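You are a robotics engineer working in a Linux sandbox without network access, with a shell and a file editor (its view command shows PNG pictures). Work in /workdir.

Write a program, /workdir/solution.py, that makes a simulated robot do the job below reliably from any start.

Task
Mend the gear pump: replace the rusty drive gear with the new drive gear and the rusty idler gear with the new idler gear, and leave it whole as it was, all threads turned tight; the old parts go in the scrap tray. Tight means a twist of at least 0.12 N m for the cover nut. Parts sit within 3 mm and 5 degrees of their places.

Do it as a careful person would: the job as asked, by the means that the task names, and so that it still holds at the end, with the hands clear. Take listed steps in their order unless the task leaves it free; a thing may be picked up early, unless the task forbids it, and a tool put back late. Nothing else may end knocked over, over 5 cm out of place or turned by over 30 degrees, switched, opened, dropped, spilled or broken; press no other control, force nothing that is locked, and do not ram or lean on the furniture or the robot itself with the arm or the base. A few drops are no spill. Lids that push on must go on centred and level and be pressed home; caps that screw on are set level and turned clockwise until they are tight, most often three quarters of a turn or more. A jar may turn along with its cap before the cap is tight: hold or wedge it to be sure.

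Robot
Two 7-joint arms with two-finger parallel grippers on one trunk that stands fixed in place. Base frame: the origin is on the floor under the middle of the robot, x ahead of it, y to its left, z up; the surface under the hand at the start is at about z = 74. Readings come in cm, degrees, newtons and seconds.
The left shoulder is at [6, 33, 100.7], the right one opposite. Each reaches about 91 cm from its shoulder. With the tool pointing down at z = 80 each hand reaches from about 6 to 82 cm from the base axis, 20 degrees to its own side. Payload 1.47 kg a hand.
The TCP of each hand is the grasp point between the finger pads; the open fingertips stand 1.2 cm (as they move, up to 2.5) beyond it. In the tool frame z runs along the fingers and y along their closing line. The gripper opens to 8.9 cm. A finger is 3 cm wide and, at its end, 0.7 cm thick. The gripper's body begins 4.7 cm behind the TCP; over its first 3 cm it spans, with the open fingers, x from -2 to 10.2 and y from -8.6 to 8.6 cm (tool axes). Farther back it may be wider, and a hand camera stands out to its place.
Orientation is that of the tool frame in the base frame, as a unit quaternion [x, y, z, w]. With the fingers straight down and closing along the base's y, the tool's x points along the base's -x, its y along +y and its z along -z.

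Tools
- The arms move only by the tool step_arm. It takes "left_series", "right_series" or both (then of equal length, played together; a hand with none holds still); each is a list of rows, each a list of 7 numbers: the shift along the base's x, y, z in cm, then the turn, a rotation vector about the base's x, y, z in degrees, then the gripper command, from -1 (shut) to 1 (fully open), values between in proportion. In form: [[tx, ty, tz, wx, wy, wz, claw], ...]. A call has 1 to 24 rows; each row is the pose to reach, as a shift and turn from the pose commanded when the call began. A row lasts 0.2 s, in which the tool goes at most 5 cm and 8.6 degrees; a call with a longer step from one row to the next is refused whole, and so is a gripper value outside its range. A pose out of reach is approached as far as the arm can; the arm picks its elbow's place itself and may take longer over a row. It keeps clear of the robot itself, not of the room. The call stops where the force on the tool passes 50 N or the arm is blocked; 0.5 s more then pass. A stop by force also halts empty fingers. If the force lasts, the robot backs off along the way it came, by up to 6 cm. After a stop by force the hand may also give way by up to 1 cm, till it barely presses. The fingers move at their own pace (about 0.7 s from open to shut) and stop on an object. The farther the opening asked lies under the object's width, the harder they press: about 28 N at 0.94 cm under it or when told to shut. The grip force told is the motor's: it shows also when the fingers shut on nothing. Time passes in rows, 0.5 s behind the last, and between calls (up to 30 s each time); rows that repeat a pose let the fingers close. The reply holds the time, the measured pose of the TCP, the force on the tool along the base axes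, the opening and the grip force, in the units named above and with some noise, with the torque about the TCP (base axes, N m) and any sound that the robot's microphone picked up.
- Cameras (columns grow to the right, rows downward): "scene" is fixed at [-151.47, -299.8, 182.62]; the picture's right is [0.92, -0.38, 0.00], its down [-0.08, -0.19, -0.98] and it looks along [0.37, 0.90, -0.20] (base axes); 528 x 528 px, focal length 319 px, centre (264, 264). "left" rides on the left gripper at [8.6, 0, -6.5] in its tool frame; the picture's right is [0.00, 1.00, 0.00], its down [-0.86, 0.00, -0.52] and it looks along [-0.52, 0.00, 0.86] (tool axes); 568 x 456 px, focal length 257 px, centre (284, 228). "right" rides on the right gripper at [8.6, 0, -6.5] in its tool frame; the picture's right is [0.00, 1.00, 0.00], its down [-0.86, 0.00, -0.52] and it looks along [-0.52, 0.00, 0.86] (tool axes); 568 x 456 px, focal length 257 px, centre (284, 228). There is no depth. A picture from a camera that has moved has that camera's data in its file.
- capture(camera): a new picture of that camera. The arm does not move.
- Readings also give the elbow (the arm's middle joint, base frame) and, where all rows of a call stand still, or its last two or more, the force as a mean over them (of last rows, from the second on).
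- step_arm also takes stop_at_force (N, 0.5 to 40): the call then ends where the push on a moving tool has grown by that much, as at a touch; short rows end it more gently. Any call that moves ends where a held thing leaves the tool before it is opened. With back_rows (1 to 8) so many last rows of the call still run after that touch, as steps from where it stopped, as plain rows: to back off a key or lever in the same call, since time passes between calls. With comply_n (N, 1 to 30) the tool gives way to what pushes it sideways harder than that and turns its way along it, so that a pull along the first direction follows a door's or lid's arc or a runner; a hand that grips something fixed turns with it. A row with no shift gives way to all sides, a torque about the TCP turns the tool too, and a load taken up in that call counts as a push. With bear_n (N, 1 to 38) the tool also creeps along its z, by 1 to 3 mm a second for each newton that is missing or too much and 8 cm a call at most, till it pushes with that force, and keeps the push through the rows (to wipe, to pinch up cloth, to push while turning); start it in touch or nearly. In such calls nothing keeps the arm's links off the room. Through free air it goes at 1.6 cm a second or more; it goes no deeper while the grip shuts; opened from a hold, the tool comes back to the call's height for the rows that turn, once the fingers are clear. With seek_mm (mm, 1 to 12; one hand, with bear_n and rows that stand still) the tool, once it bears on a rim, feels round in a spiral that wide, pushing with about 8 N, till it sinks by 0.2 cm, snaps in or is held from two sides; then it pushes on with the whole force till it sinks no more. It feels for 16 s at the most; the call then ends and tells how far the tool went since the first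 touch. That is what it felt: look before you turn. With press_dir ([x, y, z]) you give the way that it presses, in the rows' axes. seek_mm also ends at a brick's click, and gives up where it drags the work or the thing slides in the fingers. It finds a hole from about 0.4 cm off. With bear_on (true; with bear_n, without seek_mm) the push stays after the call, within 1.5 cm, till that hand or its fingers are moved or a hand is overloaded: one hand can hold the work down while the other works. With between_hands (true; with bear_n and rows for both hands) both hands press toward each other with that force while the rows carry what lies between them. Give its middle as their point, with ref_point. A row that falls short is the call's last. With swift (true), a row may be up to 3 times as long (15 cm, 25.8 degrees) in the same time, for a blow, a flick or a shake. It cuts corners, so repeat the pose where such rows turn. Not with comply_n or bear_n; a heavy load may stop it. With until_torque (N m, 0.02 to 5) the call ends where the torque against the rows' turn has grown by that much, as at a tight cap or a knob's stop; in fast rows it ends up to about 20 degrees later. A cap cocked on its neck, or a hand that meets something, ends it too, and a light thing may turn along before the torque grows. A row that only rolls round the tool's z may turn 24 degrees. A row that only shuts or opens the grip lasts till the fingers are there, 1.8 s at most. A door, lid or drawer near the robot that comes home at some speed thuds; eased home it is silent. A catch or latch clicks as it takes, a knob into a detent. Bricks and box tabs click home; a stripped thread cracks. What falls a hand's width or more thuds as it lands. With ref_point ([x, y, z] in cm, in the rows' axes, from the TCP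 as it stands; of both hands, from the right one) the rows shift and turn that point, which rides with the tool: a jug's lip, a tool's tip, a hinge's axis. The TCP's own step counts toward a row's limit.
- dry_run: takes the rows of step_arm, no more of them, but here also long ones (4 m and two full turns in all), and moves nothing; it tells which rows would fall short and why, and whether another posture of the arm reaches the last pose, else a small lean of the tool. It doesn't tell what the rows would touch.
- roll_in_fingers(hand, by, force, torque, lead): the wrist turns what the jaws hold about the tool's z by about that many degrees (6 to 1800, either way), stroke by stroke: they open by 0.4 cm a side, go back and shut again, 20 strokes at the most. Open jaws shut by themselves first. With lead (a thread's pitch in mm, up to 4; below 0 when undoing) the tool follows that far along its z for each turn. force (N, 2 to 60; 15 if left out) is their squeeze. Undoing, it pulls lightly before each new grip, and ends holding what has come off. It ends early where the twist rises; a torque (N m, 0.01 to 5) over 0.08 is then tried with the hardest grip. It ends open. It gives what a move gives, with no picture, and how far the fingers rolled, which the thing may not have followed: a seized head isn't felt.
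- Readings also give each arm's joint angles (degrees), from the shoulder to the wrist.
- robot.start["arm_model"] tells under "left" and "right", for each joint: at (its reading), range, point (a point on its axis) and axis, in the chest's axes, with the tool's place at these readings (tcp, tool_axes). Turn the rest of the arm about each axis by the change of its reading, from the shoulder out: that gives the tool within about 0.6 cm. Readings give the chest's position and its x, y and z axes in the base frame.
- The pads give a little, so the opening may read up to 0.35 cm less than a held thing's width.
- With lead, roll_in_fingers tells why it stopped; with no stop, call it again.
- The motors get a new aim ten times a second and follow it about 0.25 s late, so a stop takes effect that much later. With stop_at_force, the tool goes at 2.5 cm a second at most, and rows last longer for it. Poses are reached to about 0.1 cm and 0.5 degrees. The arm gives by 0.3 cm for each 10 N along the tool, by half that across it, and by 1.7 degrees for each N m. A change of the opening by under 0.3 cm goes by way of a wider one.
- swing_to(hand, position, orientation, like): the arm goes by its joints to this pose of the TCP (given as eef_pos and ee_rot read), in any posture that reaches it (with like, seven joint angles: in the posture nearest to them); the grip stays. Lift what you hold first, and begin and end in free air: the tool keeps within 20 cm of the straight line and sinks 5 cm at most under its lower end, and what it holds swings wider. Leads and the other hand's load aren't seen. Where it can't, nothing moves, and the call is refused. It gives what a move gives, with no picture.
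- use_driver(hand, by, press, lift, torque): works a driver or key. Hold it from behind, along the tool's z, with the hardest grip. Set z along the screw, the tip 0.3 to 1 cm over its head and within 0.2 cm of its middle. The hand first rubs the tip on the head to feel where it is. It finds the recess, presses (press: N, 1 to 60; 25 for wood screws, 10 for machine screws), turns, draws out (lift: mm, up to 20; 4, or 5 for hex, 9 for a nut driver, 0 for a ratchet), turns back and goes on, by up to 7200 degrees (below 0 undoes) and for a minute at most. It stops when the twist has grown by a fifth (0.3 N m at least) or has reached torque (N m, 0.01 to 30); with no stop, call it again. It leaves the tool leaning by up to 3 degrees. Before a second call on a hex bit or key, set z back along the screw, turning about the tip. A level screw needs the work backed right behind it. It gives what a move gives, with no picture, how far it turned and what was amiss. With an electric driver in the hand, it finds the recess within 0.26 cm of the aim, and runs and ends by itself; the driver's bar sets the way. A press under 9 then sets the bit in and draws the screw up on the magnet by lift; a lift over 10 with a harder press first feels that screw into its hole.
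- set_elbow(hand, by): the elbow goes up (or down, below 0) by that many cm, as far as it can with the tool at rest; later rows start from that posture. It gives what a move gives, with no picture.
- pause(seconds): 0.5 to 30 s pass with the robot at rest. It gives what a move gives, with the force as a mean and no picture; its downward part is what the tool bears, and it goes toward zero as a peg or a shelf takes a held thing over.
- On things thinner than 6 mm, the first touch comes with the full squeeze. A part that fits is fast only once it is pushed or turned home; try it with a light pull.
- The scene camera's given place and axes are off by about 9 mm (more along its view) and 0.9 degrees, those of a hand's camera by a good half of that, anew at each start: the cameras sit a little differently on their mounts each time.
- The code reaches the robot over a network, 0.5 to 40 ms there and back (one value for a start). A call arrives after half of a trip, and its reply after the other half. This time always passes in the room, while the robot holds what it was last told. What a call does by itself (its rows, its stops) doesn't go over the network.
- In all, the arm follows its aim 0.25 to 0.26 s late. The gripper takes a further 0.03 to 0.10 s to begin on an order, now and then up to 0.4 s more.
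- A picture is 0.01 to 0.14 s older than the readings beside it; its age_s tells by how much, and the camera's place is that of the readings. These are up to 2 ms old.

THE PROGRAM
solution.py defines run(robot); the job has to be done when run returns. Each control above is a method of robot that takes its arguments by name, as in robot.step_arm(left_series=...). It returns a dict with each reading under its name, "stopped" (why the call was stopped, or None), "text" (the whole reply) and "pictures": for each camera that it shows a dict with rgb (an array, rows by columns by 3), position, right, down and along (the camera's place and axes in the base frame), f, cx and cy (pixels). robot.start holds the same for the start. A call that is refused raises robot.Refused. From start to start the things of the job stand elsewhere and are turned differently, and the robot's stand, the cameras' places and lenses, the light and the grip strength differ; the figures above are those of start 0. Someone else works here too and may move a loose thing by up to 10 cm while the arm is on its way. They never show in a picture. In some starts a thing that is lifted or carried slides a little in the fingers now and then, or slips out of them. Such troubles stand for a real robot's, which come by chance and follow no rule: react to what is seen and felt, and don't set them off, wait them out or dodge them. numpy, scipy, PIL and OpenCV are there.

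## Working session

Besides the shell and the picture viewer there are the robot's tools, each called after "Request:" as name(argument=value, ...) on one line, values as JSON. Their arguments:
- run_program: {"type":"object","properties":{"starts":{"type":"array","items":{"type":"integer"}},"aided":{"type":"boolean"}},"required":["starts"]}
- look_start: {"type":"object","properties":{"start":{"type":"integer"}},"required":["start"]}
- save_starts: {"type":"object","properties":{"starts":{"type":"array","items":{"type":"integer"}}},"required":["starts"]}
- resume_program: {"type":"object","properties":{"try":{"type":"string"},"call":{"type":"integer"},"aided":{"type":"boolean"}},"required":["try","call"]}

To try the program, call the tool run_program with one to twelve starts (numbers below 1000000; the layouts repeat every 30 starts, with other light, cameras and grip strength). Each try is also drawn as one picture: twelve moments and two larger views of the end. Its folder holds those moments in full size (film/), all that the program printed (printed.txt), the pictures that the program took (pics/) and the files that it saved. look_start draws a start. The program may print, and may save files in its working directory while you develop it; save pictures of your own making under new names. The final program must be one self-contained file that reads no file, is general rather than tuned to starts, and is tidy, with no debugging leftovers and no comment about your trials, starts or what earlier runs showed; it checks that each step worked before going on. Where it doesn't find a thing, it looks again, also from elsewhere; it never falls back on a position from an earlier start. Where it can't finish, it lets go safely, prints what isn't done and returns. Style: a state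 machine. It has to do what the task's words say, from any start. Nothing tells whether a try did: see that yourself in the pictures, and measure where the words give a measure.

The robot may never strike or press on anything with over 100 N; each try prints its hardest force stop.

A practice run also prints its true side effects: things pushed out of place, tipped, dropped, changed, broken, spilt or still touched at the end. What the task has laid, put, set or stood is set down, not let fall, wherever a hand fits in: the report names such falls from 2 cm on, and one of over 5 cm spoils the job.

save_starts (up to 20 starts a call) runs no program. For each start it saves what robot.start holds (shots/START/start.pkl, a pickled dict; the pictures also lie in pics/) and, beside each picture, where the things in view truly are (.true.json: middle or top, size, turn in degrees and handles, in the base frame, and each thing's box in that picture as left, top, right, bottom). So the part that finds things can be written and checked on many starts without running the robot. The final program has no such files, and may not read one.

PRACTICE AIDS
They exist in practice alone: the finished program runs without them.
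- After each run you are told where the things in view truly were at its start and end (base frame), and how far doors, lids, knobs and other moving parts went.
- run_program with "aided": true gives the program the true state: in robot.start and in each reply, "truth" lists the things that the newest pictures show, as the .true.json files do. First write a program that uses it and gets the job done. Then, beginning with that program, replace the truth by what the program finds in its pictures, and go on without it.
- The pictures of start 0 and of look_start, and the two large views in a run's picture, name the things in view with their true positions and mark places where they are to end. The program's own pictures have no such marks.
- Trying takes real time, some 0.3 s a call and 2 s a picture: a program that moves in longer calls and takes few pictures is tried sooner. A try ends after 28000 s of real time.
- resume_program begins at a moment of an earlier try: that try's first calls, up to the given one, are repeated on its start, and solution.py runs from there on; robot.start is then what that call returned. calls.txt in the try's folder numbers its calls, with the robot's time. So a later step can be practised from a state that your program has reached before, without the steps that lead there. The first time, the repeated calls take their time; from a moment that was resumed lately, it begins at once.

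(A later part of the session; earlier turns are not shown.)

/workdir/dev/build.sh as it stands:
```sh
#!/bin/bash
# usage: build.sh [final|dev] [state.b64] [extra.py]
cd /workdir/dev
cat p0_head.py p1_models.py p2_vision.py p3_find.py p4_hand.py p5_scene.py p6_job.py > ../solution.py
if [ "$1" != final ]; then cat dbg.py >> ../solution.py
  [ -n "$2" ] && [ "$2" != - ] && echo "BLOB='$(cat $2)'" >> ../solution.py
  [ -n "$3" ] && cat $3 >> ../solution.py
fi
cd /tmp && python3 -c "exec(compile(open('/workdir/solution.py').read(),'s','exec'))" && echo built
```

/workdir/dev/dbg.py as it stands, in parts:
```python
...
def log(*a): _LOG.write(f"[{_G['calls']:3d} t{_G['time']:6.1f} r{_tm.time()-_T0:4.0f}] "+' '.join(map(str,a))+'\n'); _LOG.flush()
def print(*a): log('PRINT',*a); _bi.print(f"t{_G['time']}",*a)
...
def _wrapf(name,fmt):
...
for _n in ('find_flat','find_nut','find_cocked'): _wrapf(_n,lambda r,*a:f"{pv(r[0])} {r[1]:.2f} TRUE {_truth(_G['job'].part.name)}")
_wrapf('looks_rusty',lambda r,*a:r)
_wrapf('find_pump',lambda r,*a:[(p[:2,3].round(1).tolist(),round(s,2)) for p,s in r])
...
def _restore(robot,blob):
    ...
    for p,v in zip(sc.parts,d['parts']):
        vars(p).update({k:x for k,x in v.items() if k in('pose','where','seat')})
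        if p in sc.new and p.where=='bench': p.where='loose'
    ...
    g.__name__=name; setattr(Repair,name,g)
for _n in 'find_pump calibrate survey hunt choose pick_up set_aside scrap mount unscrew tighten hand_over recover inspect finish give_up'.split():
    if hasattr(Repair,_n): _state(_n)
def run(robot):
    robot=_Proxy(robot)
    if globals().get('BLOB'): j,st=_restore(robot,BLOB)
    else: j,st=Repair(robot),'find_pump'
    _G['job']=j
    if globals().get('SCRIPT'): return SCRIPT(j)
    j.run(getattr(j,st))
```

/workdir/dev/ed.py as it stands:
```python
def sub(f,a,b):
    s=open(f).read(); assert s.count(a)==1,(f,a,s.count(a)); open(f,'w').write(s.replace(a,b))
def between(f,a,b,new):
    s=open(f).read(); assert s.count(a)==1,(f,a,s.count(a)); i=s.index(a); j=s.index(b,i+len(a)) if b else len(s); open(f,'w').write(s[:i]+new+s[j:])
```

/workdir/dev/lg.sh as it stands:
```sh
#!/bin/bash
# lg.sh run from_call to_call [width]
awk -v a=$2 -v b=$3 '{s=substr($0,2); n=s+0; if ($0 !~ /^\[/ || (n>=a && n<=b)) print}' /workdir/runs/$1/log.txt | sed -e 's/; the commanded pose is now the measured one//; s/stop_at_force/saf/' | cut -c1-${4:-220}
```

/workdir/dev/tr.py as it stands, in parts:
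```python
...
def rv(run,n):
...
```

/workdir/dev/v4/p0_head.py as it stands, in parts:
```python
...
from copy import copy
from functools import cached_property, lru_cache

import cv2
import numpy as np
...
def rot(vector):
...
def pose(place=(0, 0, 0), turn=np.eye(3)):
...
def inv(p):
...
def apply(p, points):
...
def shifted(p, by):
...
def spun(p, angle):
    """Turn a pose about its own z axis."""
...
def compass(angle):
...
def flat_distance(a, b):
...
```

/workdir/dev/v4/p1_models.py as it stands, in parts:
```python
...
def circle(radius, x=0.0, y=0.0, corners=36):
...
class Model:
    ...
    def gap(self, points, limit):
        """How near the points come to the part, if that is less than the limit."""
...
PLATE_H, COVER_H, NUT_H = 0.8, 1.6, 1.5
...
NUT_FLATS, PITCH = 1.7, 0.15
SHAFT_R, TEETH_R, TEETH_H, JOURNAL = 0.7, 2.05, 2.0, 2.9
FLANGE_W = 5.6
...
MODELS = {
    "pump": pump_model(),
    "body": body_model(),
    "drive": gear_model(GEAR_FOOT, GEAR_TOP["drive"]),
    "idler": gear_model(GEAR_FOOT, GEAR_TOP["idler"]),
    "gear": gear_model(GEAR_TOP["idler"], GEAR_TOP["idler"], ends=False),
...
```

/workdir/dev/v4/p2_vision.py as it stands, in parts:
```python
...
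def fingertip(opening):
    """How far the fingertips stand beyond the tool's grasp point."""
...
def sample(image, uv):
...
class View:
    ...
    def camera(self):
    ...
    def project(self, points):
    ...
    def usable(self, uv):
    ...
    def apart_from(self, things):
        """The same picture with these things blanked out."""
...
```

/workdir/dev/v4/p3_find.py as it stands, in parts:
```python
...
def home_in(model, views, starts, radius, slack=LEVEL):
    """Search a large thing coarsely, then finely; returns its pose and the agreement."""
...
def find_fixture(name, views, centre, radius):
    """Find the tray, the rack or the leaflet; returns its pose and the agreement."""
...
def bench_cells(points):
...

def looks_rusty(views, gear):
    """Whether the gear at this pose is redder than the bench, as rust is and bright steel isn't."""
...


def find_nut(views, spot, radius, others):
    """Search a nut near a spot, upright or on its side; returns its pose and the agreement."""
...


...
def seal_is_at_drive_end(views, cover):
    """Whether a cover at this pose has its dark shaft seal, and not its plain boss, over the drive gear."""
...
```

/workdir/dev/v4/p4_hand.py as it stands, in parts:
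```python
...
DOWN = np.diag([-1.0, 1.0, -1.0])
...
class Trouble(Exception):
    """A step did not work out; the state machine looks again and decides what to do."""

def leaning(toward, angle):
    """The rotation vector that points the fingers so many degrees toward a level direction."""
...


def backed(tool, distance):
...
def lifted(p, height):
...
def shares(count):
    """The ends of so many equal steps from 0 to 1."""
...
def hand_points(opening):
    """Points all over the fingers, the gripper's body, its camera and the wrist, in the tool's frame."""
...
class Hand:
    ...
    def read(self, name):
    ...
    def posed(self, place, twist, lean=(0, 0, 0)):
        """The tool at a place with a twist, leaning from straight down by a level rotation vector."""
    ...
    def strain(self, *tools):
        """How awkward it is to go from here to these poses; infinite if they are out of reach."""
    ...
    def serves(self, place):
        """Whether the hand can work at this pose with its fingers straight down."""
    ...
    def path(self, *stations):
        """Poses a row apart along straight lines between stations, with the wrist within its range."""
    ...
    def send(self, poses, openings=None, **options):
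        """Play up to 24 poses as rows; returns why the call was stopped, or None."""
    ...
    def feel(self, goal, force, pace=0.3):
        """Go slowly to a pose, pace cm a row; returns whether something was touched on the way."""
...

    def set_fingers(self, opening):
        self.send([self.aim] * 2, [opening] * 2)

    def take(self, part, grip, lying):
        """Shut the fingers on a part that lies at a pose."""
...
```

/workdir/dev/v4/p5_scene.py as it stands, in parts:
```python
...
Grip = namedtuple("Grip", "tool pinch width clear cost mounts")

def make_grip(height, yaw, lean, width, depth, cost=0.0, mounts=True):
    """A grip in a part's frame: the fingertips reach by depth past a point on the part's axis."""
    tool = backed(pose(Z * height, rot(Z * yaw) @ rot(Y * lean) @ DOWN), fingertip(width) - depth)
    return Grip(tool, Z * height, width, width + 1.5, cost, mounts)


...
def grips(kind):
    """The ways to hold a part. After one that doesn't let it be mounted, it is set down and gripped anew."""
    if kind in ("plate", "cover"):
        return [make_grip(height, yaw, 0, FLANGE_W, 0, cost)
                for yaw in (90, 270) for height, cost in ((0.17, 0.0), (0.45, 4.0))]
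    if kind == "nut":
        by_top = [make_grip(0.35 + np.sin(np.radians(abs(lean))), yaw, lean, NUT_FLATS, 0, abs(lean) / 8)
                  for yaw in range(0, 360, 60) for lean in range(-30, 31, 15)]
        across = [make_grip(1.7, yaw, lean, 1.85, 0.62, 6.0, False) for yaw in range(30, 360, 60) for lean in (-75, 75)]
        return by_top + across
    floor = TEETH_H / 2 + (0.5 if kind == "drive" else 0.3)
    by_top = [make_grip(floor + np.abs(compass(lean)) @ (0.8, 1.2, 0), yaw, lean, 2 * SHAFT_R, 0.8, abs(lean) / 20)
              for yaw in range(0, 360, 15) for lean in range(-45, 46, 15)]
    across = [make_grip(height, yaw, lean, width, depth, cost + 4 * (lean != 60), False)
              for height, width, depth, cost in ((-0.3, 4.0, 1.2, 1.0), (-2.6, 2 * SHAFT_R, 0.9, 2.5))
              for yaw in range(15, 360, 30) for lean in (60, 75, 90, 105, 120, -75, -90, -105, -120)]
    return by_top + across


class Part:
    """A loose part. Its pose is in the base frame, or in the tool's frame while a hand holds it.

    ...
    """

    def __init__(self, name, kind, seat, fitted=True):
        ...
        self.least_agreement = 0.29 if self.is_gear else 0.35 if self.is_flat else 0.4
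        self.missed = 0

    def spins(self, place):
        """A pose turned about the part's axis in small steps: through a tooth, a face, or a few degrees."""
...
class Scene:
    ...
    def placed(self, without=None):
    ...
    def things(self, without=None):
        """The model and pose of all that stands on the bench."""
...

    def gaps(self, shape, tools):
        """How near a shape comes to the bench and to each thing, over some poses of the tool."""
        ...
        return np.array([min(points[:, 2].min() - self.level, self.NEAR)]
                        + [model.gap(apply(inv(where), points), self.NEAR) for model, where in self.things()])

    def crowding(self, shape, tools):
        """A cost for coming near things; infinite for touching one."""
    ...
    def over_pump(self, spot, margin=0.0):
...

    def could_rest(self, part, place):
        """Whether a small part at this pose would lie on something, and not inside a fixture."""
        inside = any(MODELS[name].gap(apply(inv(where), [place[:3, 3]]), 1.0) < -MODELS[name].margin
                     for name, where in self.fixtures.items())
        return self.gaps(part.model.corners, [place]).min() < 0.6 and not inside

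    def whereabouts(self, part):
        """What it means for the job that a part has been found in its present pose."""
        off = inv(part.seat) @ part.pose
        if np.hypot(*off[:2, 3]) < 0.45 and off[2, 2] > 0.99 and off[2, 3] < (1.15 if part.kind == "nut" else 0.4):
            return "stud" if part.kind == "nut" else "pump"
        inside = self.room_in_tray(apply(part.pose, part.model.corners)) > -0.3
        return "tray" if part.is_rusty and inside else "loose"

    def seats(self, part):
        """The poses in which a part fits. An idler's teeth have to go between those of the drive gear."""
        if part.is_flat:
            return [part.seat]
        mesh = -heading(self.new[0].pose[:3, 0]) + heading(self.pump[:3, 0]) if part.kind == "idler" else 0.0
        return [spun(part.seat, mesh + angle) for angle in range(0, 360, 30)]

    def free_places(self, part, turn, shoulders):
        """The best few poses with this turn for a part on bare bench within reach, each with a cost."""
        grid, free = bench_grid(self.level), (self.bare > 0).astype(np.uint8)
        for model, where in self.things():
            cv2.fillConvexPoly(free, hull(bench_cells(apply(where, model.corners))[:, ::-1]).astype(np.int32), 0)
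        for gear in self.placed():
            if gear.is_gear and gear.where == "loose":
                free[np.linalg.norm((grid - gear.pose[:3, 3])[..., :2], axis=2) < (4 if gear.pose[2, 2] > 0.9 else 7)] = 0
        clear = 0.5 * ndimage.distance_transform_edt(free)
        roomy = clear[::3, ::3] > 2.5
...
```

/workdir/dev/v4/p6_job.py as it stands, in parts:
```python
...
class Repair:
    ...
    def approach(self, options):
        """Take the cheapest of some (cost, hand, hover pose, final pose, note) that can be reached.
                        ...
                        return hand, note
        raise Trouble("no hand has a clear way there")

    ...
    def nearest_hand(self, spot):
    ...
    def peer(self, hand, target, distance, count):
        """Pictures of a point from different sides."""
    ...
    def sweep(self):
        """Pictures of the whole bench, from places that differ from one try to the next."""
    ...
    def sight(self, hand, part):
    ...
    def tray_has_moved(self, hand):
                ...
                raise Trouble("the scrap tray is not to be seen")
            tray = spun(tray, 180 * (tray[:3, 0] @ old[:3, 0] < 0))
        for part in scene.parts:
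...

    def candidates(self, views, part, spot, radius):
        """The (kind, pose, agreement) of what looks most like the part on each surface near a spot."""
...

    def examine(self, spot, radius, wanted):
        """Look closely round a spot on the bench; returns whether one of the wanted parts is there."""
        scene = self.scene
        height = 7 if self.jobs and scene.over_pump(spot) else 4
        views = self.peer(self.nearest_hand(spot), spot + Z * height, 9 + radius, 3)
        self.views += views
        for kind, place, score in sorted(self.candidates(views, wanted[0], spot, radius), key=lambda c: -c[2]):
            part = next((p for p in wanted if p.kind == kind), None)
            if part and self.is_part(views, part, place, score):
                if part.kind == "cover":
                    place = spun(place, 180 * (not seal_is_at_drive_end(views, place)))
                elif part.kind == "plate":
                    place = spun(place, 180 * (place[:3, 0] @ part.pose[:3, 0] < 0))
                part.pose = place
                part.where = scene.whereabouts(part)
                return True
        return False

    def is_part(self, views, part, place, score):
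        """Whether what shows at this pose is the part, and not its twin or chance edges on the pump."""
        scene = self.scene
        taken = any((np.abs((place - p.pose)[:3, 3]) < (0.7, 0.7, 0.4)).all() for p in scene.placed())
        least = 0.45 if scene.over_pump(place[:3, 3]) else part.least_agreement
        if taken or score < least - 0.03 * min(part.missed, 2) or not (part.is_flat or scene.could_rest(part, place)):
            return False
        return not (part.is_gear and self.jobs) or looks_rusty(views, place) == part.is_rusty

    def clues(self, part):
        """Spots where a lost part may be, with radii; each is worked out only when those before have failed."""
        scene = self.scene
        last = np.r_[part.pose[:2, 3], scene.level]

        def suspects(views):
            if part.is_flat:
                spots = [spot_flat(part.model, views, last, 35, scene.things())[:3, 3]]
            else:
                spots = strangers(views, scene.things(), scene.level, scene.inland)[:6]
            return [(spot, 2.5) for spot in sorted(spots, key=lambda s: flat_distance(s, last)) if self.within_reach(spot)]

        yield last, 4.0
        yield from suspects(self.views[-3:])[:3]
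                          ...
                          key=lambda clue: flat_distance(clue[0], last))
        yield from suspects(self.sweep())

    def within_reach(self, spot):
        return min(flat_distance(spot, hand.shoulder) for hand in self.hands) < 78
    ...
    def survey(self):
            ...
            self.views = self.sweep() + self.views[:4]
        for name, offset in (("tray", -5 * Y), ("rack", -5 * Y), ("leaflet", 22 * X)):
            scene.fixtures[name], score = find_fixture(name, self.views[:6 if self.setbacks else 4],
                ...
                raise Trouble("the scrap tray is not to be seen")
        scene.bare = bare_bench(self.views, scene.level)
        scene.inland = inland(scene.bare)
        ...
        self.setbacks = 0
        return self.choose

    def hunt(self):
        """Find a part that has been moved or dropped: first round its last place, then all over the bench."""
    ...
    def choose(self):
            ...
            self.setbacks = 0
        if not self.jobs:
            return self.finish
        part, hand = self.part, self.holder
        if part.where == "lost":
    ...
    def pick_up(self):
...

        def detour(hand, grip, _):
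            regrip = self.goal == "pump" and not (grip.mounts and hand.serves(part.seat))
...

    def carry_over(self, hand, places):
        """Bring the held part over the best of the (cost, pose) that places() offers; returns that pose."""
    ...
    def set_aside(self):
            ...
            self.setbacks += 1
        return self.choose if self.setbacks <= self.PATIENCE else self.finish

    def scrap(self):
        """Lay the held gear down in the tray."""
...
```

View /workdir/v/a.png

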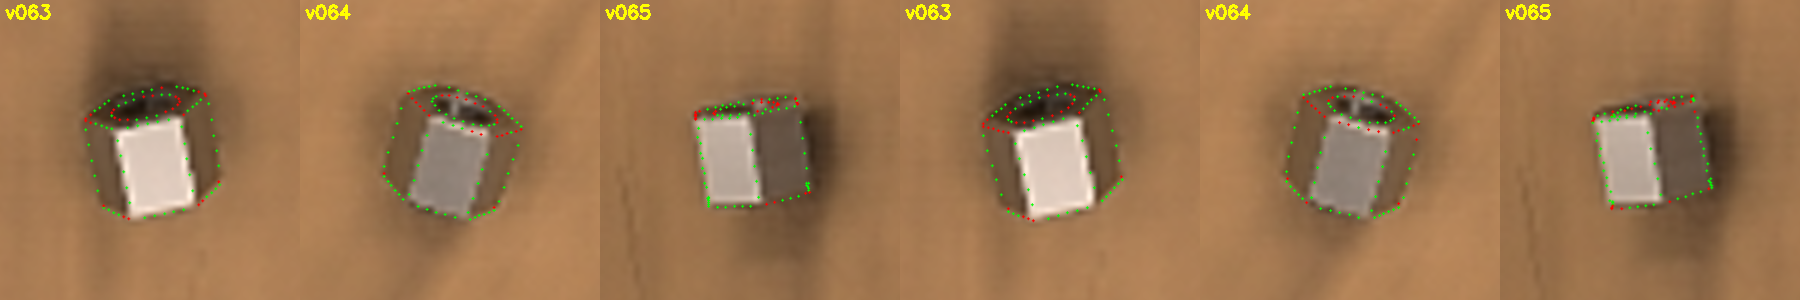

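```bash
cd /workdir/dev; cat > e7.py <<'E'
from ed import *
# --- hand
sub('p4_hand.py','''def leaning(toward, angle):''','''class NoWay(Trouble):
    """No hand can get to where it is needed."""


def leaning(toward, angle):''')
# --- scene
sub('p5_scene.py','''def make_grip(height, yaw, lean, width, depth, cost=0.0, mounts=True):
    """A grip in a part's frame: the fingertips reach by depth past a point on the part's axis."""
    tool = backed(pose(Z * height, rot(Z * yaw) @ rot(Y * lean) @ DOWN), fingertip(width) - depth)
    return Grip(tool, Z * height, width, width + 1.5, cost, mounts)
''','''def make_grip(pinch, yaw, lean, width, depth, cost=0.0, mounts=True):
    """A grip in a part's frame: the fingertips reach by depth past the point that they pinch."""
    tool = backed(pose(pinch, rot(Z * yaw) @ rot(Y * lean) @ DOWN), fingertip(width) - depth)
    return Grip(tool, pinch, width, width + 1.5, cost, mounts)
''')
between('p5_scene.py','''    if kind in ("plate", "cover"):
        return [make_grip(''','''class Part:''','''    if kind in ("plate", "cover"):
        return [make_grip(Z * height + Y * aside, yaw, 0, FLANGE_W, 0, cost + 4 * abs(aside))
                for yaw in (90, 270) for height, cost in ((0.17, 0.0), (0.45, 4.0)) for aside in (0, -1.3, 1.3)]
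    if kind == "nut":
        by_top = [make_grip(Z * (0.35 + np.sin(np.radians(abs(lean)))), yaw, lean, NUT_FLATS, 0, abs(lean) / 8)
                  for yaw in range(0, 360, 60) for lean in range(-30, 31, 15)]
        across = [make_grip(Z * 1.7, yaw, lean, 1.85, 0.45, 6.0, False)
                  for yaw in range(30, 360, 60) for lean in (-75, 75)]
        return by_top + across
    floor = TEETH_H / 2 + (0.5 if kind == "drive" else 0.3)
    by_top = [make_grip(Z * (floor + np.abs(compass(lean)) @ (0.8, 1.2, 0)), yaw, lean, 2 * SHAFT_R, 0.8, abs(lean) / 20)
              for yaw in range(0, 360, 15) for lean in range(-45, 46, 15)]
    across = [make_grip(Z * height, yaw, lean, width, depth, cost + 4 * (lean != 60), False)
              for height, width, depth, cost in ((-0.3, 4.0, 1.2, 1.0), (-2.9, 2 * SHAFT_R, 0.9, 4.0))
              for yaw in range(15, 360, 30) for lean in (60, 75, 90, 105, 120, -75, -90, -105, -120)]
    return by_top + across


''')
sub('p5_scene.py','''        self.missed = 0

''','''        self.missed, self.fumbles = 0, []

    @property
    def middle(self):
        return apply(self.pose, np.zeros(3) if self.is_gear else Z * self.model.solids[0].z1 / 2)

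    def fumbled(self, tool):
        """Whether a grip with the tool about here has failed before."""
        return any(np.linalg.norm((tool - old)[:3, 3]) < 1.0 and abs(tool[:3, 1] @ old[:3, 1]) > 0.94 for old in self.fumbles)

''')
sub('p5_scene.py','''    def gaps(self, shape, tools):''','''    def gaps(self, shape, tools, without=None):''')
sub('p5_scene.py','''self.NEAR) for model, where in self.things()])''','''self.NEAR) for model, where in self.things(without)])''')
between('p5_scene.py','''    def could_rest(self, part, place):''','''    def whereabouts''','''    def could_rest(self, part, place):
        """Whether a small part at this pose would lie on something, and not inside the pump or a fixture."""
        solid = [(MODELS[name], where) for name, where in self.fixtures.items()]
        if part.kind == "nut" and flat_distance(place[:3, 3], part.seat[:3, 3]) > 0.45 or place[2, 3] < self.level + 4:
            solid.append((MODELS["body"], self.pump))
        middle = apply(place, [Z * NUT_H / 2 * (part.kind == "nut")])
        inside = any(model.gap(apply(inv(where), middle), 1.0) < -model.margin for model, where in solid)
        return self.gaps(part.model.corners, [place], part).min() < 0.6 and not inside

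    def move_tray(self, tray):
        """Note a new pose of the tray and of what lies in it; returns whether it differs much from the last."""
        old, corners = self.fixtures["tray"], MODELS["tray"].corners
        tray = self.fixtures["tray"] = spun(tray, 180 * (tray[:3, 0] @ old[:3, 0] < 0))
        for part in self.parts:
            if part.where == "tray":
                part.pose = tray @ inv(old) @ part.pose
        return np.abs(apply(tray, corners) - apply(old, corners)).max() > 0.8

    def drags(self, part):
        """The best few level shifts that take a part into the open, each with a cost."""
        shape, ways = apply(part.pose, part.model.corners) + Z * 0.2, []
        before = self.gaps(shape, [np.eye(4)], part)
        for toward in range(0, 360, 30):
            gaps = [self.gaps(shape, [pose(far * compass(toward))], part) for far in (1, 2.5, 4, 5.5, 7)]
            pushing = (before.clip(None, 0.3) - np.min(gaps[:4], axis=0)).clip(0).sum()
            inland = self.inland[tuple(bench_cells(part.middle + 5 * compass(toward)))]
            ways.append((10 * pushing - np.sum(gaps) / 2 + max(0.0, 12 - inland), 4.5 * compass(toward)))
        return sorted(ways, key=lambda way: way[0])[:3]

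''')
# --- job
sub('p6_job.py','raise Trouble("no hand has a clear way there")','raise NoWay("no hand has a clear way there")')
between('p6_job.py','''            tray = spun(tray, 180 * (tray[:3, 0] @ old[:3, 0] < 0))''','''    def candidates(''','''        return scene.move_tray(tray)

''')
between('p6_job.py','''    def examine(self, spot, radius, wanted):''','''    def clues(self, part):''','''    def examine(self, spot, radius, wanted):
        """Look closely round a spot on the bench; returns whether one of the wanted parts is there."""
        scene, tray = self.scene, self.scene.fixtures["tray"]
        height = 7 if self.jobs and scene.over_pump(spot) else 4
        try:
            views = self.peer(self.nearest_hand(spot), spot + Z * height, 9 + radius, 3)
        except NoWay:
            return False
        self.views += views
        if self.jobs and flat_distance(spot, tray[:3, 3]) < 22:
            tray, score = home_in(MODELS["tray"], views, [spun(tray, a) for a in range(-27, 28, 9)], 12)
            if score > 0.42:
                scene.move_tray(tray)
        for _ in range(3):
            part = self.identify(views, wanted[0], spot, radius)
            if part is None or part in wanted:
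                return part is not None
            views = [view.apart_from([(part.model, part.pose)]) for view in views]
        return False

    def identify(self, views, sought, spot, radius):
        """Which of the parts that are like the sought one shows best near a spot, if any. Notes where it lies."""
        scene = self.scene
        for kind, place, score in sorted(self.candidates(views, sought, spot, radius), key=lambda c: -c[2]):
            least = 0.45 if scene.over_pump(place[:3, 3]) else sought.least_agreement
            if score < least - 0.03 * min(sought.missed, 2):
                continue
            for part in scene.placed():
                if (np.abs((place - part.pose)[:3, 3]) < (0.7, 0.7, 0.4)).all():
                    return part
            adrift = ("lost", "loose", "tray") if sought.is_gear and self.jobs else ("lost",)
            parts = [p for p in scene.parts if p.kind == kind and p.where in adrift]
            if sought.is_gear and self.jobs:
                parts = [p for p in parts if p.is_rusty == looks_rusty(views, place)]
            if parts and (sought.is_flat or scene.could_rest(parts[0], place)):
                part = parts[0]
                if kind == "cover":
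                    place = spun(place, 180 * (not seal_is_at_drive_end(views, place)))
                elif kind == "plate":
                    place = spun(place, 180 * (place[:3, 0] @ part.pose[:3, 0] < 0))
                part.pose = place
                part.where = scene.whereabouts(part)
                return part
        return None

''')
sub('p6_job.py','''        yield from suspects(self.sweep())
''','''        yield from suspects(self.sweep())
        yield from ((apply(scene.fixtures["rack"], Y * y), 7.0) for y in (7, -7))
''')
between('p6_job.py','''        for name, offset in (("tray", -5 * Y)''','''        scene.bare = bare_bench''','''        scene.fixtures.clear()
        for name, offset in (("leaflet", 22 * X), ("tray", -5 * Y), ("rack", -5 * Y)):
            rest = [view.apart_from(scene.things()) for view in self.views[:6 if self.setbacks else 4]]
            scene.fixtures[name], score = find_fixture(name, rest, scene.pump[:3, 3] + offset, 36)
            if score < 0.4 - 0.05 * self.setbacks:
                raise Trouble(f"the {name} is not to be seen")
''')
sub('p6_job.py','''        if not self.jobs:
            return self.finish
        part, hand''','''        if not self.jobs or self.setbacks > self.PATIENCE:
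            return self.finish
        part, hand''')
sub('p6_job.py','''        return self.choose if self.setbacks <= self.PATIENCE else self.finish

    def scrap''','''        return self.choose

    def scrap''')
between('p6_job.py','''        def detour(hand, grip, _):''','''    def carry_over(''','''        def detour(hand, grip, tool):
            regrip = self.goal == "pump" and not (grip.mounts and hand.serves(part.seat))
            return np.inf if part.fumbled(tool) else 7 * regrip + 2.5 * (hand is self.right)

        for _ in range(3):
            planned = part.pose
            try:
                hand, grip = self.reach_for(part, self.hands, detour)
            except NoWay:
                if part.where == "pump":
                    raise
                return self.drag
            if part.where != "pump":
                self.sight(hand, part)
            if np.linalg.norm((part.pose - planned)[:3, 3]) < 0.5:
                break
        lift = 5.0 if scene.over_pump(part.pose[:3, 3]) else 1.0
        try:
            self.close_in(hand, part.pose @ grip.tool, grip.clear)
            hand.take(part, grip, part.pose)
        except Trouble:
            if part.where != "pump":
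                part.fumbles.append(part.pose @ grip.tool)
                part.where = "lost"
            raise
        if part.is_gear and grip.mounts:
            self.tip_up(hand)
        if hand.feel(lifted(hand.aim, lift), 15, pace=0.5):
            raise Trouble(f"the {part.name} does not lift")
        return self.choose

    def drag(self):
        """Draw a part that no grip can get at into the open, under the shut fingertips."""
        scene, part, shape = self.scene, self.part, hand_points(0.0)
        top = np.r_[part.middle[:2], apply(part.pose, part.model.solids[0].corners)[:, 2].max()]
        part.where, part.fumbles, options = "lost", [], []
        for (cost, way), hand, twist, lean in product(scene.drags(part), self.hands, range(-135, 136, 30), (0, 20)):
            tool = backed(hand.posed(top + Z * 0.4, twist, leaning(-way, lean)), fingertip(0.0))
            tools = [tool, shifted(tool, way), lifted(tool, 6.5)]
            options.append((cost + hand.strain(*tools) + scene.crowding(shape, tools), hand, tools[2], tool, (tool, way)))
        hand, (tool, way) = self.approach(options)
        hand.set_fingers(0.0)
        if hand.feel(lifted(tool, 1.0), 5, pace=0.5) or hand.feel(lifted(tool, -1.5), 3, pace=0.25):
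            hand.send([lifted(hand.aim, -0.1)])
            hand.feel(shifted(hand.aim, way), 14, pace=0.4)
            part.pose = shifted(part.pose, (hand.tool - tool)[:3, 3] * (1, 1, 0))
        raise Trouble(f"the {part.name} was out of the fingers' reach, and has been dragged")

''')
sub('p0_head.py','from functools import cached_property, lru_cache\n','from functools import cached_property, lru_cache\nfrom itertools import product\n')
sub('dbg.py',"choose pick_up set_aside","choose pick_up drag set_aside")
sub('dbg.py',"if k in('pose','where','seat')","if k in('pose','where','seat','fumbles')")
E
python3 e7.py && ./build.sh dev; ls ../runs/018_start7/*.b64 | tail -12; ls ../runs/018_start18/*.b64 | tail -24 | head -12; ls ../runs/018_start14/*.b64 | tail -9;  ls ../runs/018_start13/*hunt.b64; ls ../runs/018_start9/*hunt.b64
```

```text
built
../runs/018_start7/s0147_set_aside.b64
../runs/018_start7/s0155_pick_up.b64
../runs/018_start7/s0161_set_aside.b64
../runs/018_start7/s0164_recover.b64
../runs/018_start7/s0165_hunt.b64
../runs/018_start7/s0178_pick_up.b64
../runs/018_start7/s0187_set_aside.b64
../runs/018_start7/s0190_recover.b64
../runs/018_start7/s0192_hunt.b64
../runs/018_start7/s0204_finish.b64
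../runs/018_start7/s0204_pick_up.b64
../runs/018_start7/s0204_recover.b64
../runs/018_start18/s0086_unscrew.b64
../runs/018_start18/s0112_set_aside.b64
../runs/018_start18/s0115_recover.b64
../runs/018_start18/s0116_hunt.b64
../runs/018_start18/s0206_hunt.b64
../runs/018_start18/s0206_recover.b64
../runs/018_start18/s0314_recover.b64
../runs/018_start18/s0315_hunt.b64
../runs/018_start18/s0407_recover.b64
../runs/018_start18/s0408_hunt.b64
../runs/018_start18/s0502_recover.b64
../runs/018_start18/s0503_hunt.b64
../runs/018_start14/s0433_pick_up.b64
../runs/018_start14/s0441_mount.b64
../runs/018_start14/s0444_recover.b64
../runs/018_start14/s0445_hunt.b64
../runs/018_start14/s0457_pick_up.b64
../runs/018_start14/s0457_recover.b64
../runs/018_start14/s0458_finish.b64
../runs/018_start14/s0458_pick_up.b64
../runs/018_start14/s0458_recover.b64
../runs/018_start13/s0130_hunt.b64
../runs/018_start13/s0166_hunt.b64
../runs/018_start13/s0196_hunt.b64
../runs/018_start13/s0262_hunt.b64
../runs/018_start13/s0315_hunt.b64
../runs/018_start13/s0359_hunt.b64
../runs/018_start13/s0411_hunt.b64
../runs/018_start13/s0546_hunt.b64
../runs/018_start13/s0699_hunt.b64
../runs/018_start13/s0739_hunt.b64
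../runs/018_start13/s0782_hunt.b64
../runs/018_start13/s0819_hunt.b64
../runs/018_start13/s0857_hunt.b64
../runs/018_start13/s0884_hunt.b64
../runs/018_start13/s1017_hunt.b64
../runs/018_start9/s0103_hunt.b64
../runs/018_start9/s0190_hunt.b64
../runs/018_start9/s0215_hunt.b64
../runs/018_start9/s0253_hunt.b64
../runs/018_start9/s0292_hunt.b64
```

```bash
cd /workdir/dev; python3 - <<'E'
from ed import *
sub('dbg.py',"    if globals().get('BLOB'): j,st=_restore(robot,BLOB)\n","""    if globals().get('BLOB'):
        def far(b):
            r=_pk.loads(_zl.decompress(_b64.b64decode(b)))['readings']
            return sum(np.linalg.norm(np.subtract(r[s+'_eef_pos'],robot.start[s+'_eef_pos'])) for s in('left','right'))
        j,st=_restore(robot,min(BLOB.split(),key=far))
""")
sub('build.sh','''echo "BLOB='$(cat $2)'"''','''echo "BLOB='$(for f in ${2//,/ }; do cat ../runs/$f.b64; echo -n ' '; done)'"''')
E
cat > x3.py <<'E'
def SCRIPT(j):
    sc=j.scene; part=j.part
    if flat_distance(sc.fixtures['rack'][:3,3],sc.pump[:3,3])<20: sc.fixtures['rack']=pose((57.8,-17.5,sc.level))
    j.jobs=[(part,'pump')]
    if part.where=='lost': j.hunt()
    globals()['STOP']=lambda s,n: n=='mount' and part.kind!='nut' or s.setbacks>5
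    j.run(j.drag)
E
./build.sh dev 018_start18/s0116_hunt,018_start7/s0204_pick_up,018_start14/s0457_pick_up x3.py; sed -n '114,118p' ../runs/018_start18/calls.txt | cut -c1-150; sed -n '203,206p' ../runs/018_start7/calls.txt | cut -c1-150
```

```text
built
114 203.2 s step_arm
115 204.5 s step_arm
116 205.8 s step_arm
117 205.9 s dry_run
118 208.0 s step_arm
203 384.9 s pause
204 384.9 s capture
205 386.9 s dry_run
206 390.1 s step_arm
```

Request:
resume_program(try="018_start18", call=116, aided=true)

```text
start 18: the program ran to its end; ended at 356 s after 95 calls; force stops 0; side effects: none; picture: runs/019_start18/film.png
truly, at the start (base frame, cm): new drive gear middle [52.3, -18.9, 78.7], turned 111.0 degrees; new idler gear middle [67.1, -16.1, 76.1], turned 92.0 degrees; wear plate middle [51.0, 8.5, 80.9], turned -90.0 degrees; pump cover middle [51.0, 8.5, 82.4], turned -90.0 degrees; cover nut middle [51.0, 14.3, 83.7], turned -90.0 degrees; cover nut middle [51.0, 2.7, 83.7], turned -90.0 degrees; rusty drive gear middle [51.0, 10.3, 80.3], turned -90.0 degrees; scrap top [40.0, -17.5, 74.4], turned -90.0 degrees; scrap tray middle [40.0, -17.5, 75.7], turned -90.0 degrees; leaflet middle [72.5, 14.9, 87.3], turned -94.0 degrees
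truly, at the end (base frame, cm): new drive gear middle [52.3, -18.9, 78.7], turned 111.0 degrees; new idler gear middle [67.1, -16.1, 76.1], turned 92.0 degrees; wear plate middle [51.0, 8.5, 80.9], turned -90.0 degrees; pump cover middle [51.0, 8.5, 82.4], turned -90.0 degrees; cover nut middle [51.0, 14.3, 83.7], turned -136.0 degrees; cover nut middle [51.0, 2.7, 83.7], turned -90.0 degrees; rusty drive gear middle [51.0, 10.3, 80.3], turned -90.0 degrees; scrap top [40.0, -17.5, 74.4], turned -90.0 degrees; scrap tray middle [40.0, -17.5, 75.7], turned -90.0 degrees
t241.6 In drag: the cover nut was out of the fingers' reach, and has been dragged
t356.2 The pump is mended.
```

Request:
resume_program(try="018_start7", call=204, aided=true)

```text
start 7: the program ran to its end; ended at 429 s after 35 calls; force stops 0; side effects: gp cover is still touched; picture: runs/020_start7/film.png
truly, at the start (base frame, cm): new drive gear middle [61.2, 13.1, 78.7], turned 68.0 degrees; new idler gear middle [54.6, -24.4, 76.1], turned 96.0 degrees; wear plate middle [56.0, -1.5, 80.9], turned -90.0 degrees; pump cover middle [56.0, -1.5, 82.4], turned -90.0 degrees; cover nut middle [56.0, 4.3, 83.7], turned -90.0 degrees; cover nut middle [56.0, -7.3, 83.7], turned -90.0 degrees; rusty drive gear middle [56.0, 0.3, 80.3], turned -90.0 degrees; scrap top [43.7, -27.5, 74.4], turned -93.0 degrees; scrap tray middle [43.7, -27.5, 75.7], turned -93.0 degrees
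truly, at the end (base frame, cm): new idler gear middle [54.6, -24.4, 76.1], turned 96.0 degrees; pump cover middle [40.8, -1.2, 76.1], turned -89.0 degrees; scrap top [43.7, -27.5, 74.4], turned -93.0 degrees; scrap tray middle [43.7, -27.5, 75.7], turned -93.0 degrees; leaflet middle [80.5, -6.2, 87.3], turned -83.0 degrees
t382.8 In drag: the left hand fell 2.8 cm and 0 degrees short (None)
```

```bash
cd /workdir/dev; ./lg.sh 019_start18 116 175 200 | grep -vE "dry|LOOK|step_ . n[0-9]+  \[" ; echo; ./lg.sh 020_start7 200 260 230
```

```text
[116 t   0.0 r 177] STATE hunt cover nut rss 118
[128 t 213.0 r 189]   FIND_NUT [46.92 13.51 74.08] [ 0.  -0.  22.5] 0.29 TRUE [49.3, 26.8, 74.7] y-97.0 t180 | [51.0, 2.7, 83.7] y-90.0 t0 1.0s
[128 t 213.0 r 190]   FIND_NUT [54.44 13.43 75.93] [69.  69.7 69.7] 0.35 TRUE [49.3, 26.8, 74.7] y-97.0 t180 | [51.0, 2.7, 83.7] y-90.0 t0 0.8s
[128 t 213.0 r 191]   FIND_NUT [51.04 10.3  82.98] [ 0.  -0.  28.7] 0.28 TRUE [49.3, 26.8, 74.7] y-97.0 t180 | [51.0, 2.7, 83.7] y-90.0 t0 1.5s
[128 t 213.0 r 192]   REFIT cover nut seated score 0.17 change [ 0.   -0.   -0.57] [ 0.   0.  14.4] mid [50.97 14.3  83.16] y14.5 t0.0 TRUE [49.3, 26.8, 74.7] y-97.0 t180 | [51.0, 2.7, 83.7] y-90.0 t0
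[128 t 213.0 r 193]   REFIT cover nut seated score 0.16 change [-0.01  0.01 -0.29] [-0.  -0.  13.8] mid [50.95 14.31 84.14] y13.9 t0.0 TRUE [49.3, 26.8, 74.7] y-97.0 t180 | [51.0, 2.7, 83.7] y-90.0 t0
[128 t 213.0 r 195]   REFIT cover nut seated score 0.13 change [-0.01  0.   -0.44] [-0.  -0.  28.4] mid [50.96 14.3  84.7 ] y28.5 t0.0 TRUE [49.3, 26.8, 74.7] y-97.0 t180 | [51.0, 2.7, 83.7] y-90.0 t0
[128 t 213.0 r 195]   EXAMINE [50.97 14.29 74.08] 4.0 False [('cover nut', 'lost')]
[128 t 213.0 r 195]   STRANGERS [[49.0, 26.5], [66.0, -13.5]] 0.2s
[140 t 228.4 r 209]   FIND_NUT [49.28 26.77 74.08] [-0.  -0.  -5.8] 0.54 TRUE [49.3, 26.8, 74.7] y-97.0 t180 | [51.0, 2.7, 83.7] y-90.0 t0 1.1s
[140 t 228.4 r 209]   EXAMINE [49.   26.5  74.08] 2.5 True [('cover nut', 'loose')]
[140 t 228.4 r 209] STATE drag cover nut rss 208
[144 t 235.7 r 214]    step_ l n11 {'saf': 5} [49.38 26.79 79.42] F [0.6, -0.5, 1.0] T [0.0, -0.05, 0.01] op 0.0 20.9 j [6, 11, 2, 135, -1, 34, 76] 
[145 t 237.9 r 216]    step_ l n10 {'saf': 3} [49.38 26.8  77.94] F [0.6, 0.4, 0.5] T [0.0, -0.01, -0.03] op 0.0 21.9 j [6, 14, 2, 135, -1, 31, 76] stopped in row 8 (left hand): FORCE; lies on the row
[147 t 241.6 r 221]    step_ l n12 {'saf': 14} [53.84 26.71 77.81] F [-1.2, -0.4, 0.5] T [-0.01, 0.06, 0.02] op 0.0 20.8 j [6, 20, 2, 126, -1, 35, 75] 
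[147 t 241.6 r 221] PRINT In drag: the cover nut was out of the fingers' reach, and has been dragged
[147 t 241.6 r 221] STATE recover cover nut rss 208
[149 t 244.0 r 223] STATE hunt cover nut rss 208
[161 t 251.9 r 232]   FIND_NUT [50.8  27.68 74.08] [-0.  -0.  56.7] 0.53 TRUE [50.8, 27.7, 74.7] y-91.0 t180 | [51.0, 2.7, 83.7] y-90.0 t0 1.5s
[161 t 251.9 r 232]   EXAMINE [53.84 26.71 74.08] 4.0 True [('cover nut', 'loose')]
[161 t 251.9 r 232] STATE pick_up cover nut rss 241
[163 t 255.5 r 235]   GRIP left width 1.7 mounts True lean in part 0 twist,lean -57.0 0.0 gaps 0.39
[165 t 256.5 r 237]   REFIT cover nut  score 0.49 change [ 0.02  0.01 -0.  ] [-0.  -0.   1.3] mid [50.82 27.69 74.83] y58.0 t0.0 TRUE [50.8, 27.7, 74.7] y-91.0 t180 | [51.0, 2.7, 83.7] y-90.0 t0 0.1s
[167 t 260.4 r 239]    step_ l n10 {'saf': 6} [50.86 27.73 76.96] F [0.2, 0.2, -0.4] T [0.02, -0.01, 0.01] op 3.23 0.0 j [-2, 17, 8, 133, -4, 30, -52] 
[169 t 262.7 r 241]    step_ l n2 {'saf': 15} [50.71 27.77 77.81] F [0.5, 0.6, -1.5] T [0.01, -0.01, 0.0] op 1.67 27.9 j [-2, 15, 8, 133, -4, 32, -52] 
[169 t 262.7 r 241] STATE mount cover nut rss 245
[173 t 265.7 r 246]   REFIT cover nut held score 0.54 change [-0.01 -0.06  0.03] [-0.1  1.4 -0. ] mid [51.06 14.15 88.34] y30.6 t1.5 TRUE [51.1, 14.1, 88.3] y-119.0 t180 | [51.0, 2.7, 83.7] y-90.0 t0 
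[173 t 265.7 r 246]   PLACE [50.97 14.3  82.98] tilt 0 twist,lean -67.0 0.0 cam 0.0
[174 t 267.3 r 248]    step_ l n5 {'saf': 5} [51.   14.28 88.05] F [-0.4, 0.5, -1.4] T [0.0, 0.0, 0.01] op 1.67 28.2 j [6, 10, 17, 121, -4, 50, -64] 
[175 t 268.9 r 249]    step_ l n8 {'saf': 4} [51.06 14.29 87.19] F [0.5, 0.5, 0.3] T [-0.02, -0.06, -0.02] op 1.67 27.5 j [6, 11, 17, 121, -4, 49, -64] stopped in row 5 (left hand): FORCE; lies on the

[204 t   0.0 r 361] STATE drag wear plate rss 119
[206 t 382.8 r 363]    step_ l n6  [53.27 15.79 81.46] F [0.1, -0.5, 0.9] T [0.01, 0.02, -0.02] op 8.87 0.1 j [22, 19, -2, 120, 1, 42, 104] 
[206 t 382.8 r 363] PRINT In drag: the left hand fell 2.8 cm and 0 degrees short (None)
[206 t 382.8 r 363] STATE recover wear plate rss 119
[207 t 383.7 r 364]    step_ l n2  [53.11 16.1  88.47] F [0.0, -0.4, 0.5] T [-0.04, 0.01, 0.01] op 8.87 0.0 j [22, 11, -2, 117, 1, 52, 104] 
[207 t 383.7 r 364] STATE hunt wear plate rss 119
[209 t 385.2 r 365]    step_ l n4  [52.71 16.1  91.11] F [0.2, 0.1, -0.9] T [-0.01, -0.01, 0.03] op 8.87 0.0 j [19, 8, 1, 117, 0, 55, 75] 
[211 t 386.2 r 367]   LOOK 29 left aim-tool [ 0.06 -0.06 -0.07  0.2   0.36  0.01]
[213 t 388.2 r 369]    step_ l n7  [52.56 16.13 90.98] F [0.2, -0.2, 0.6] T [0.01, -0.02, 0.0] op 8.87 0.0 j [11, 8, 9, 116, -1, 55, -44] 
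[215 t 389.3 r 371]   LOOK 30 left aim-tool [ 0.22 -0.12  0.08  0.23 -0.28 -0.03]
[217 t 391.3 r 373]    step_ l n7  [49.45 17.22 90.67] F [-1.1, -0.1, -0.6] T [-0.05, -0.03, -0.03] op 8.87 0.0 j [8, -6, 12, 139, 2, 32, -136] 
[219 t 392.4 r 375]   LOOK 31 left aim-tool [ 0.19 -0.04 -0.01 -0.32 -0.11 -0.27]
[219 t 392.4 r 381]   FIND_COCKED [56.98 20.35 74.07] [ 16.   -8.7 163.2] 0.12 TRUE [56.0, -1.4, 80.9] y-90.0 t0 3.9s
[219 t 392.4 r 381]   FIND_FLAT [56.91 20.04 74.06] [ -0.   -0.  168.3] 0.10 TRUE [56.0, -1.4, 80.9] y-90.0 t0 6.3s
[219 t 392.4 r 381]   EXAMINE [52.79 16.01 74.06] 4.0 False [('wear plate', 'lost')]
[221 t 407.0 r 398]    step_ l n7  [42.01 -0.01 89.37] F [-0.8, -0.4, 0.0] T [-0.04, 0.04, -0.04] op 8.87 0.1 j [19, 9, 24, 119, -5, 53, -71] 
[223 t 408.0 r 400]   LOOK 32 left aim-tool [ 0.2   0.03  0.17 -0.2  -0.12 -0.41]
[225 t 410.1 r 402]    step_ l n7  [42.01  0.15 89.44] F [-0.2, 0.7, 0.6] T [0.02, 0.02, 0.0] op 8.87 0.2 j [28, 8, 15, 120, -3, 52, 47] 
[227 t 411.1 r 404]   LOOK 33 left aim-tool [ 0.19 -0.13  0.07  0.23  0.01 -0.13]
[229 t 413.1 r 406]    step_ l n7  [39.82  2.14 89.11] F [1.0, -0.9, 0.2] T [-0.01, 0.02, -0.02] op 8.87 0.0 j [28, -5, 14, 141, 2, 29, 104] 
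[231 t 414.2 r 407]   LOOK 34 left aim-tool [ 0.18 -0.15  0.05 -0.04  0.01 -0.09]
[231 t 414.2 r 412]   FIND_COCKED [40.98 -1.2  74.5 ] [ 0.4 10.3  0.7] 0.44 TRUE [56.0, -1.4, 80.9] y-90.0 t0 3.2s
[231 t 414.2 r 412]   FIND_FLAT [40.98 -1.2  74.5 ] [ 0.4 10.3  0.7] 0.44 TRUE [56.0, -1.4, 80.9] y-90.0 t0 4.8s
[231 t 414.2 r 412]   EXAMINE [42.21 -0.02 74.06] 2.5 True [('wear plate', 'loose')]
[231 t 414.2 r 412] STATE pick_up wear plate rss 353
[233 t 421.3 r 417]    step_ l n8  [41.13 -0.98 82.33] F [-0.3, 0.1, -0.3] T [-0.01, -0.02, 0.01] op 8.87 0.0 j [32, 20, 10, 115, 4, 53, 130] 
[233 t 421.3 r 417]   GRIP left width 5.6 mounts True lean in part 0 twist,lean 135.0 10.0 gaps 0.21
[235 t 422.4 r 419]   LOOK 35 left aim-tool [ 0.28 -0.24 -0.02  0.03  0.07 -0.07]
[235 t 422.4 r 419]   REFIT wear plate  score 0.63 change [ 0.04  0.01 -0.  ] [ 0.4 -0.   0.2] mid [41.09 -1.19 74.9 ] y1.0 t10.3 TRUE [56.0, -1.4, 80.9] y-90.0 t0 0.1s
[236 t 423.8 r 420]    step_ l n1  [41.17 -1.01 81.34] F [0.1, -0.4, 0.4] T [0.0, 0.02, 0.01] op 7.07 0.1 j [33, 22, 10, 115, 3, 52, 130] 
[237 t 426.4 r 422]    step_ l n10 {'saf': 6} [41.18 -1.04 76.79] F [0.2, -0.2, -0.1] T [0.01, 0.0, 0.01] op 7.07 0.0 j [33, 27, 9, 116, 3, 46, 130] 
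[238 t 428.0 r 424]    step_ l n2  [41.22 -1.04 76.8 ] F [0.19, 0.26, 0.28] T [-0.12, 0.0, 0.03] op 5.73 23.1 j [33, 27, 9, 116, 3, 46, 131] 
[239 t 428.9 r 426]    step_ l n2 {'saf': 15} [41.16 -1.15 77.8 ] F [0.1, 0.1, -2.3] T [-0.02, -0.03, -0.01] op 5.73 24.1 j [33, 26, 9, 116, 3, 47, 131] 
[239 t 428.9 r 426] STATE mount wear plate rss 353
```

```bash
cd /workdir/dev; cat > t67.py <<'E'
exec(open('/workdir/dev/tr.py').read())
for d in sorted(glob.glob('/workdir/runs/01[78]_*')):
    run=os.path.basename(d); R={'plate':[],'cover':[]}
    fs=sorted(glob.glob(d+'/v*.pkl'))[18::2]
    for f in fs[:16]:
        v=rv(run,int(f[-7:-4]))
        for n,k,w,P in v.s['parts']:
            if k in R and w=='bench':
                pts=apply(P,[(x,y,MODELS[k].solids[0].z1) for x in(-1.6,1.6) for y in(-3.6,-2,0,2,3.6)]); uv=v.project(pts); ok=v.usable(uv)
                if ok.sum()>6 and np.linalg.norm(P[:3,3]-v.camera[:3,3])<30: R[k].append(np.median(sample(v.warmth,uv)[ok])/np.median(v.warmth[v.wood]))
    print(run,{k:np.round(x,2).tolist() for k,x in R.items()})
E
python3 -c "__file__='/workdir/dev/t67.py'; exec(open(__file__).read())"; ls ../runs/017_start3/*.b64
```

```text
017_start0 {'plate': [], 'cover': [0.27000001072883606, 0.25999999046325684, 0.3199999928474426]}
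017_start1 {'plate': [1.159999966621399, 1.5800000429153442, 1.75, 1.3600000143051147], 'cover': [0.23999999463558197, 0.20999999344348907]}
017_start10 {'plate': [1.7699999809265137], 'cover': [0.15000000596046448, 0.17000000178813934, 0.12999999523162842, 0.11999999731779099, 0.15000000596046448]}
017_start11 {'plate': [], 'cover': [0.18000000715255737, 0.23000000417232513, 0.25]}
017_start18 {'plate': [], 'cover': []}
017_start19 {'plate': [1.4500000476837158], 'cover': [0.25999999046325684, 0.25999999046325684]}
017_start2 {'plate': [], 'cover': [0.2199999988079071, 0.27000001072883606]}
017_start23 {'plate': [1.2699999809265137], 'cover': [0.18000000715255737, 0.20000000298023224, 0.23000000417232513, 0.18000000715255737, 0.23000000417232513]}
017_start28 {'plate': [1.659999966621399, 1.5299999713897705], 'cover': []}
017_start3 {'plate': [], 'cover': [0.36000001430511475]}
017_start6 {'plate': [1.559999942779541, 1.600000023841858], 'cover': [0.33000001311302185, 0.3199999928474426]}
017_start9 {'plate': [], 'cover': []}
018_start12 {'plate': [], 'cover': []}
018_start13 {'plate': [], 'cover': [0.30000001192092896]}
018_start14 {'plate': [], 'cover': []}
018_start16 {'plate': [1.5700000524520874, 1.1799999475479126, 1.6100000143051147], 'cover': []}
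018_start17 {'plate': [], 'cover': []}
018_start18 {'plate': [], 'cover': []}
018_start7 {'plate': [], 'cover': [0.3400000035762787]}
018_start9 {'plate': [], 'cover': [0.33000001311302185, 0.33000001311302185, 0.3100000023841858, 0.33000001311302185, 0.3400000035762787]}
../runs/017_start3/s0070_unscrew.b64
../runs/017_start3/s0095_set_aside.b64
../runs/017_start3/s0107_unscrew.b64
../runs/017_start3/s0132_set_aside.b64
../runs/017_start3/s0140_pick_up.b64
../runs/017_start3/s0146_set_aside.b64
../runs/017_start3/s0154_pick_up.b64
../runs/017_start3/s0161_set_aside.b64
../runs/017_start3/s0170_pick_up.b64
../runs/017_start3/s0176_scrap.b64
../runs/017_start3/s0186_pick_up.b64
../runs/017_start3/s0192_scrap.b64
../runs/017_start3/s0208_pick_up.b64
../runs/017_start3/s0216_mount.b64
../runs/017_start3/s0227_pick_up.b64
../runs/017_start3/s0235_mount.b64
../runs/017_start3/s0246_pick_up.b64
../runs/017_start3/s0254_mount.b64
../runs/017_start3/s0265_pick_up.b64
../runs/017_start3/s0273_mount.b64
../runs/017_start3/s0283_pick_up.b64
../runs/017_start3/s0295_mount.b64
../runs/017_start3/s0303_tighten.b64
../runs/017_start3/s0332_pick_up.b64
../runs/017_start3/s0340_mount.b64
../runs/017_start3/s0348_tighten.b64
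../runs/017_start3/s0378_finish.b64
../runs/017_start3/s0378_recover.b64
```

```bash
cd /workdir/dev; cat > e8.py <<'E'
from ed import *
between('p3_find.py','def looks_rusty(views, gear):','def find_nut(','''def colour_fits(views, part, place):
    """Whether what lies at this pose has the part's colour: rust is redder than the bench, bronze more yellow."""
    def against_bench(channel, points):
        pairs = [(value, np.median(getattr(view, channel)[view.wood]))
                 for view in views for uv in [view.project(apply(place, points))]
                 for value in sample(getattr(view, channel), uv)[view.usable(uv)]]
        return np.median(pairs or [(0, 0)], axis=0)

    if part.is_gear:
        own, bench = against_bench("purple", [(x, y, z) for x, y in circle(0.5, corners=8) for z in (-2, -0.7, 0, 0.7, 2)])
        return (own > bench + 0.18) == part.is_rusty
    if part.is_flat:
        own, bench = against_bench("warmth", [(x, y, 1.2) for x in (-1.5, 1.5) for y in (-3.6, -2, 0, 2, 3.6)])
        return (own > 0.7 * bench) == (part.kind == "plate")
    return True


''')
sub('p6_job.py','''            parts = [p for p in scene.parts if p.kind == kind and p.where in adrift]
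            if sought.is_gear and self.jobs:
                parts = [p for p in parts if p.is_rusty == looks_rusty(views, place)]
''','''            parts = [p for p in scene.parts
                     if p.kind == kind and p.where in adrift and (not self.jobs or colour_fits(views, p, place))]
''')
sub('p6_job.py','''            hand.send([lifted(hand.aim, -0.1)])
            hand.feel(shifted(hand.aim, way), 14, pace=0.4)
''','''            hand.slide(way, 7)
''')
sub('p4_hand.py','''    def set_fingers(self, opening):''','''    def slide(self, way, force):
        """Shift the tool slowly while it presses down. That too leaves the arm's own aim in doubt."""
        poses = [shifted(self.aim, way * f) for f in (0, 0, 0, *shares(np.linalg.norm(way) / 0.3))]
        self.send(poses, bear_n=force, press_dir=[0, 0, -1])
        self.aim, self.adrift = self.tool, True

    def set_fingers(self, opening):''')
sub('dbg.py',"_wrapf('looks_rusty',lambda r,*a:r)","_wrapf('colour_fits',lambda r,v,p,*a:f'{p.name} {r}')")
sub('fake.py','looks_rusty\n','colour_fits\n')
E
python3 e8.py; sed -i 's/looks_rusty *=/colour_fits=/' fake.py; grep -n "colour_fits\|looks_rusty" fake.py; cat > x3.py <<'E'
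def SCRIPT(j):
    sc=j.scene
    for part in (sc.nuts[0],sc.plate,sc.cover,sc.new[1],sc.new[1],sc.new[1],sc.nuts[1]):
        j.jobs=[(part,'pump')]; j.setbacks=0
        globals()['STOP']=lambda s,n: n=='pick_up' or s.setbacks>3
        log('BEFORE',part.name,part.middle)
        j.run(j.drag)
        log('AFTER',part.name,part.middle,part.where)
E
./build.sh dev 017_start3/s0170_pick_up x3.py
```

```text
60:    global find_pump,calibrate,find_fixture,strangers,find_gear,bare_bench,fit,best_fit,search,home_in,colour_fits
75:    best_fit=lambda m,v,st,*a,**k:(st[0],.6); search=lambda m,v,st,*a,**k:st; home_in=lambda m,v,st,*a:(st[0],0); colour_fits=lambda *a:_G['job'].part.is_rusty
built
```

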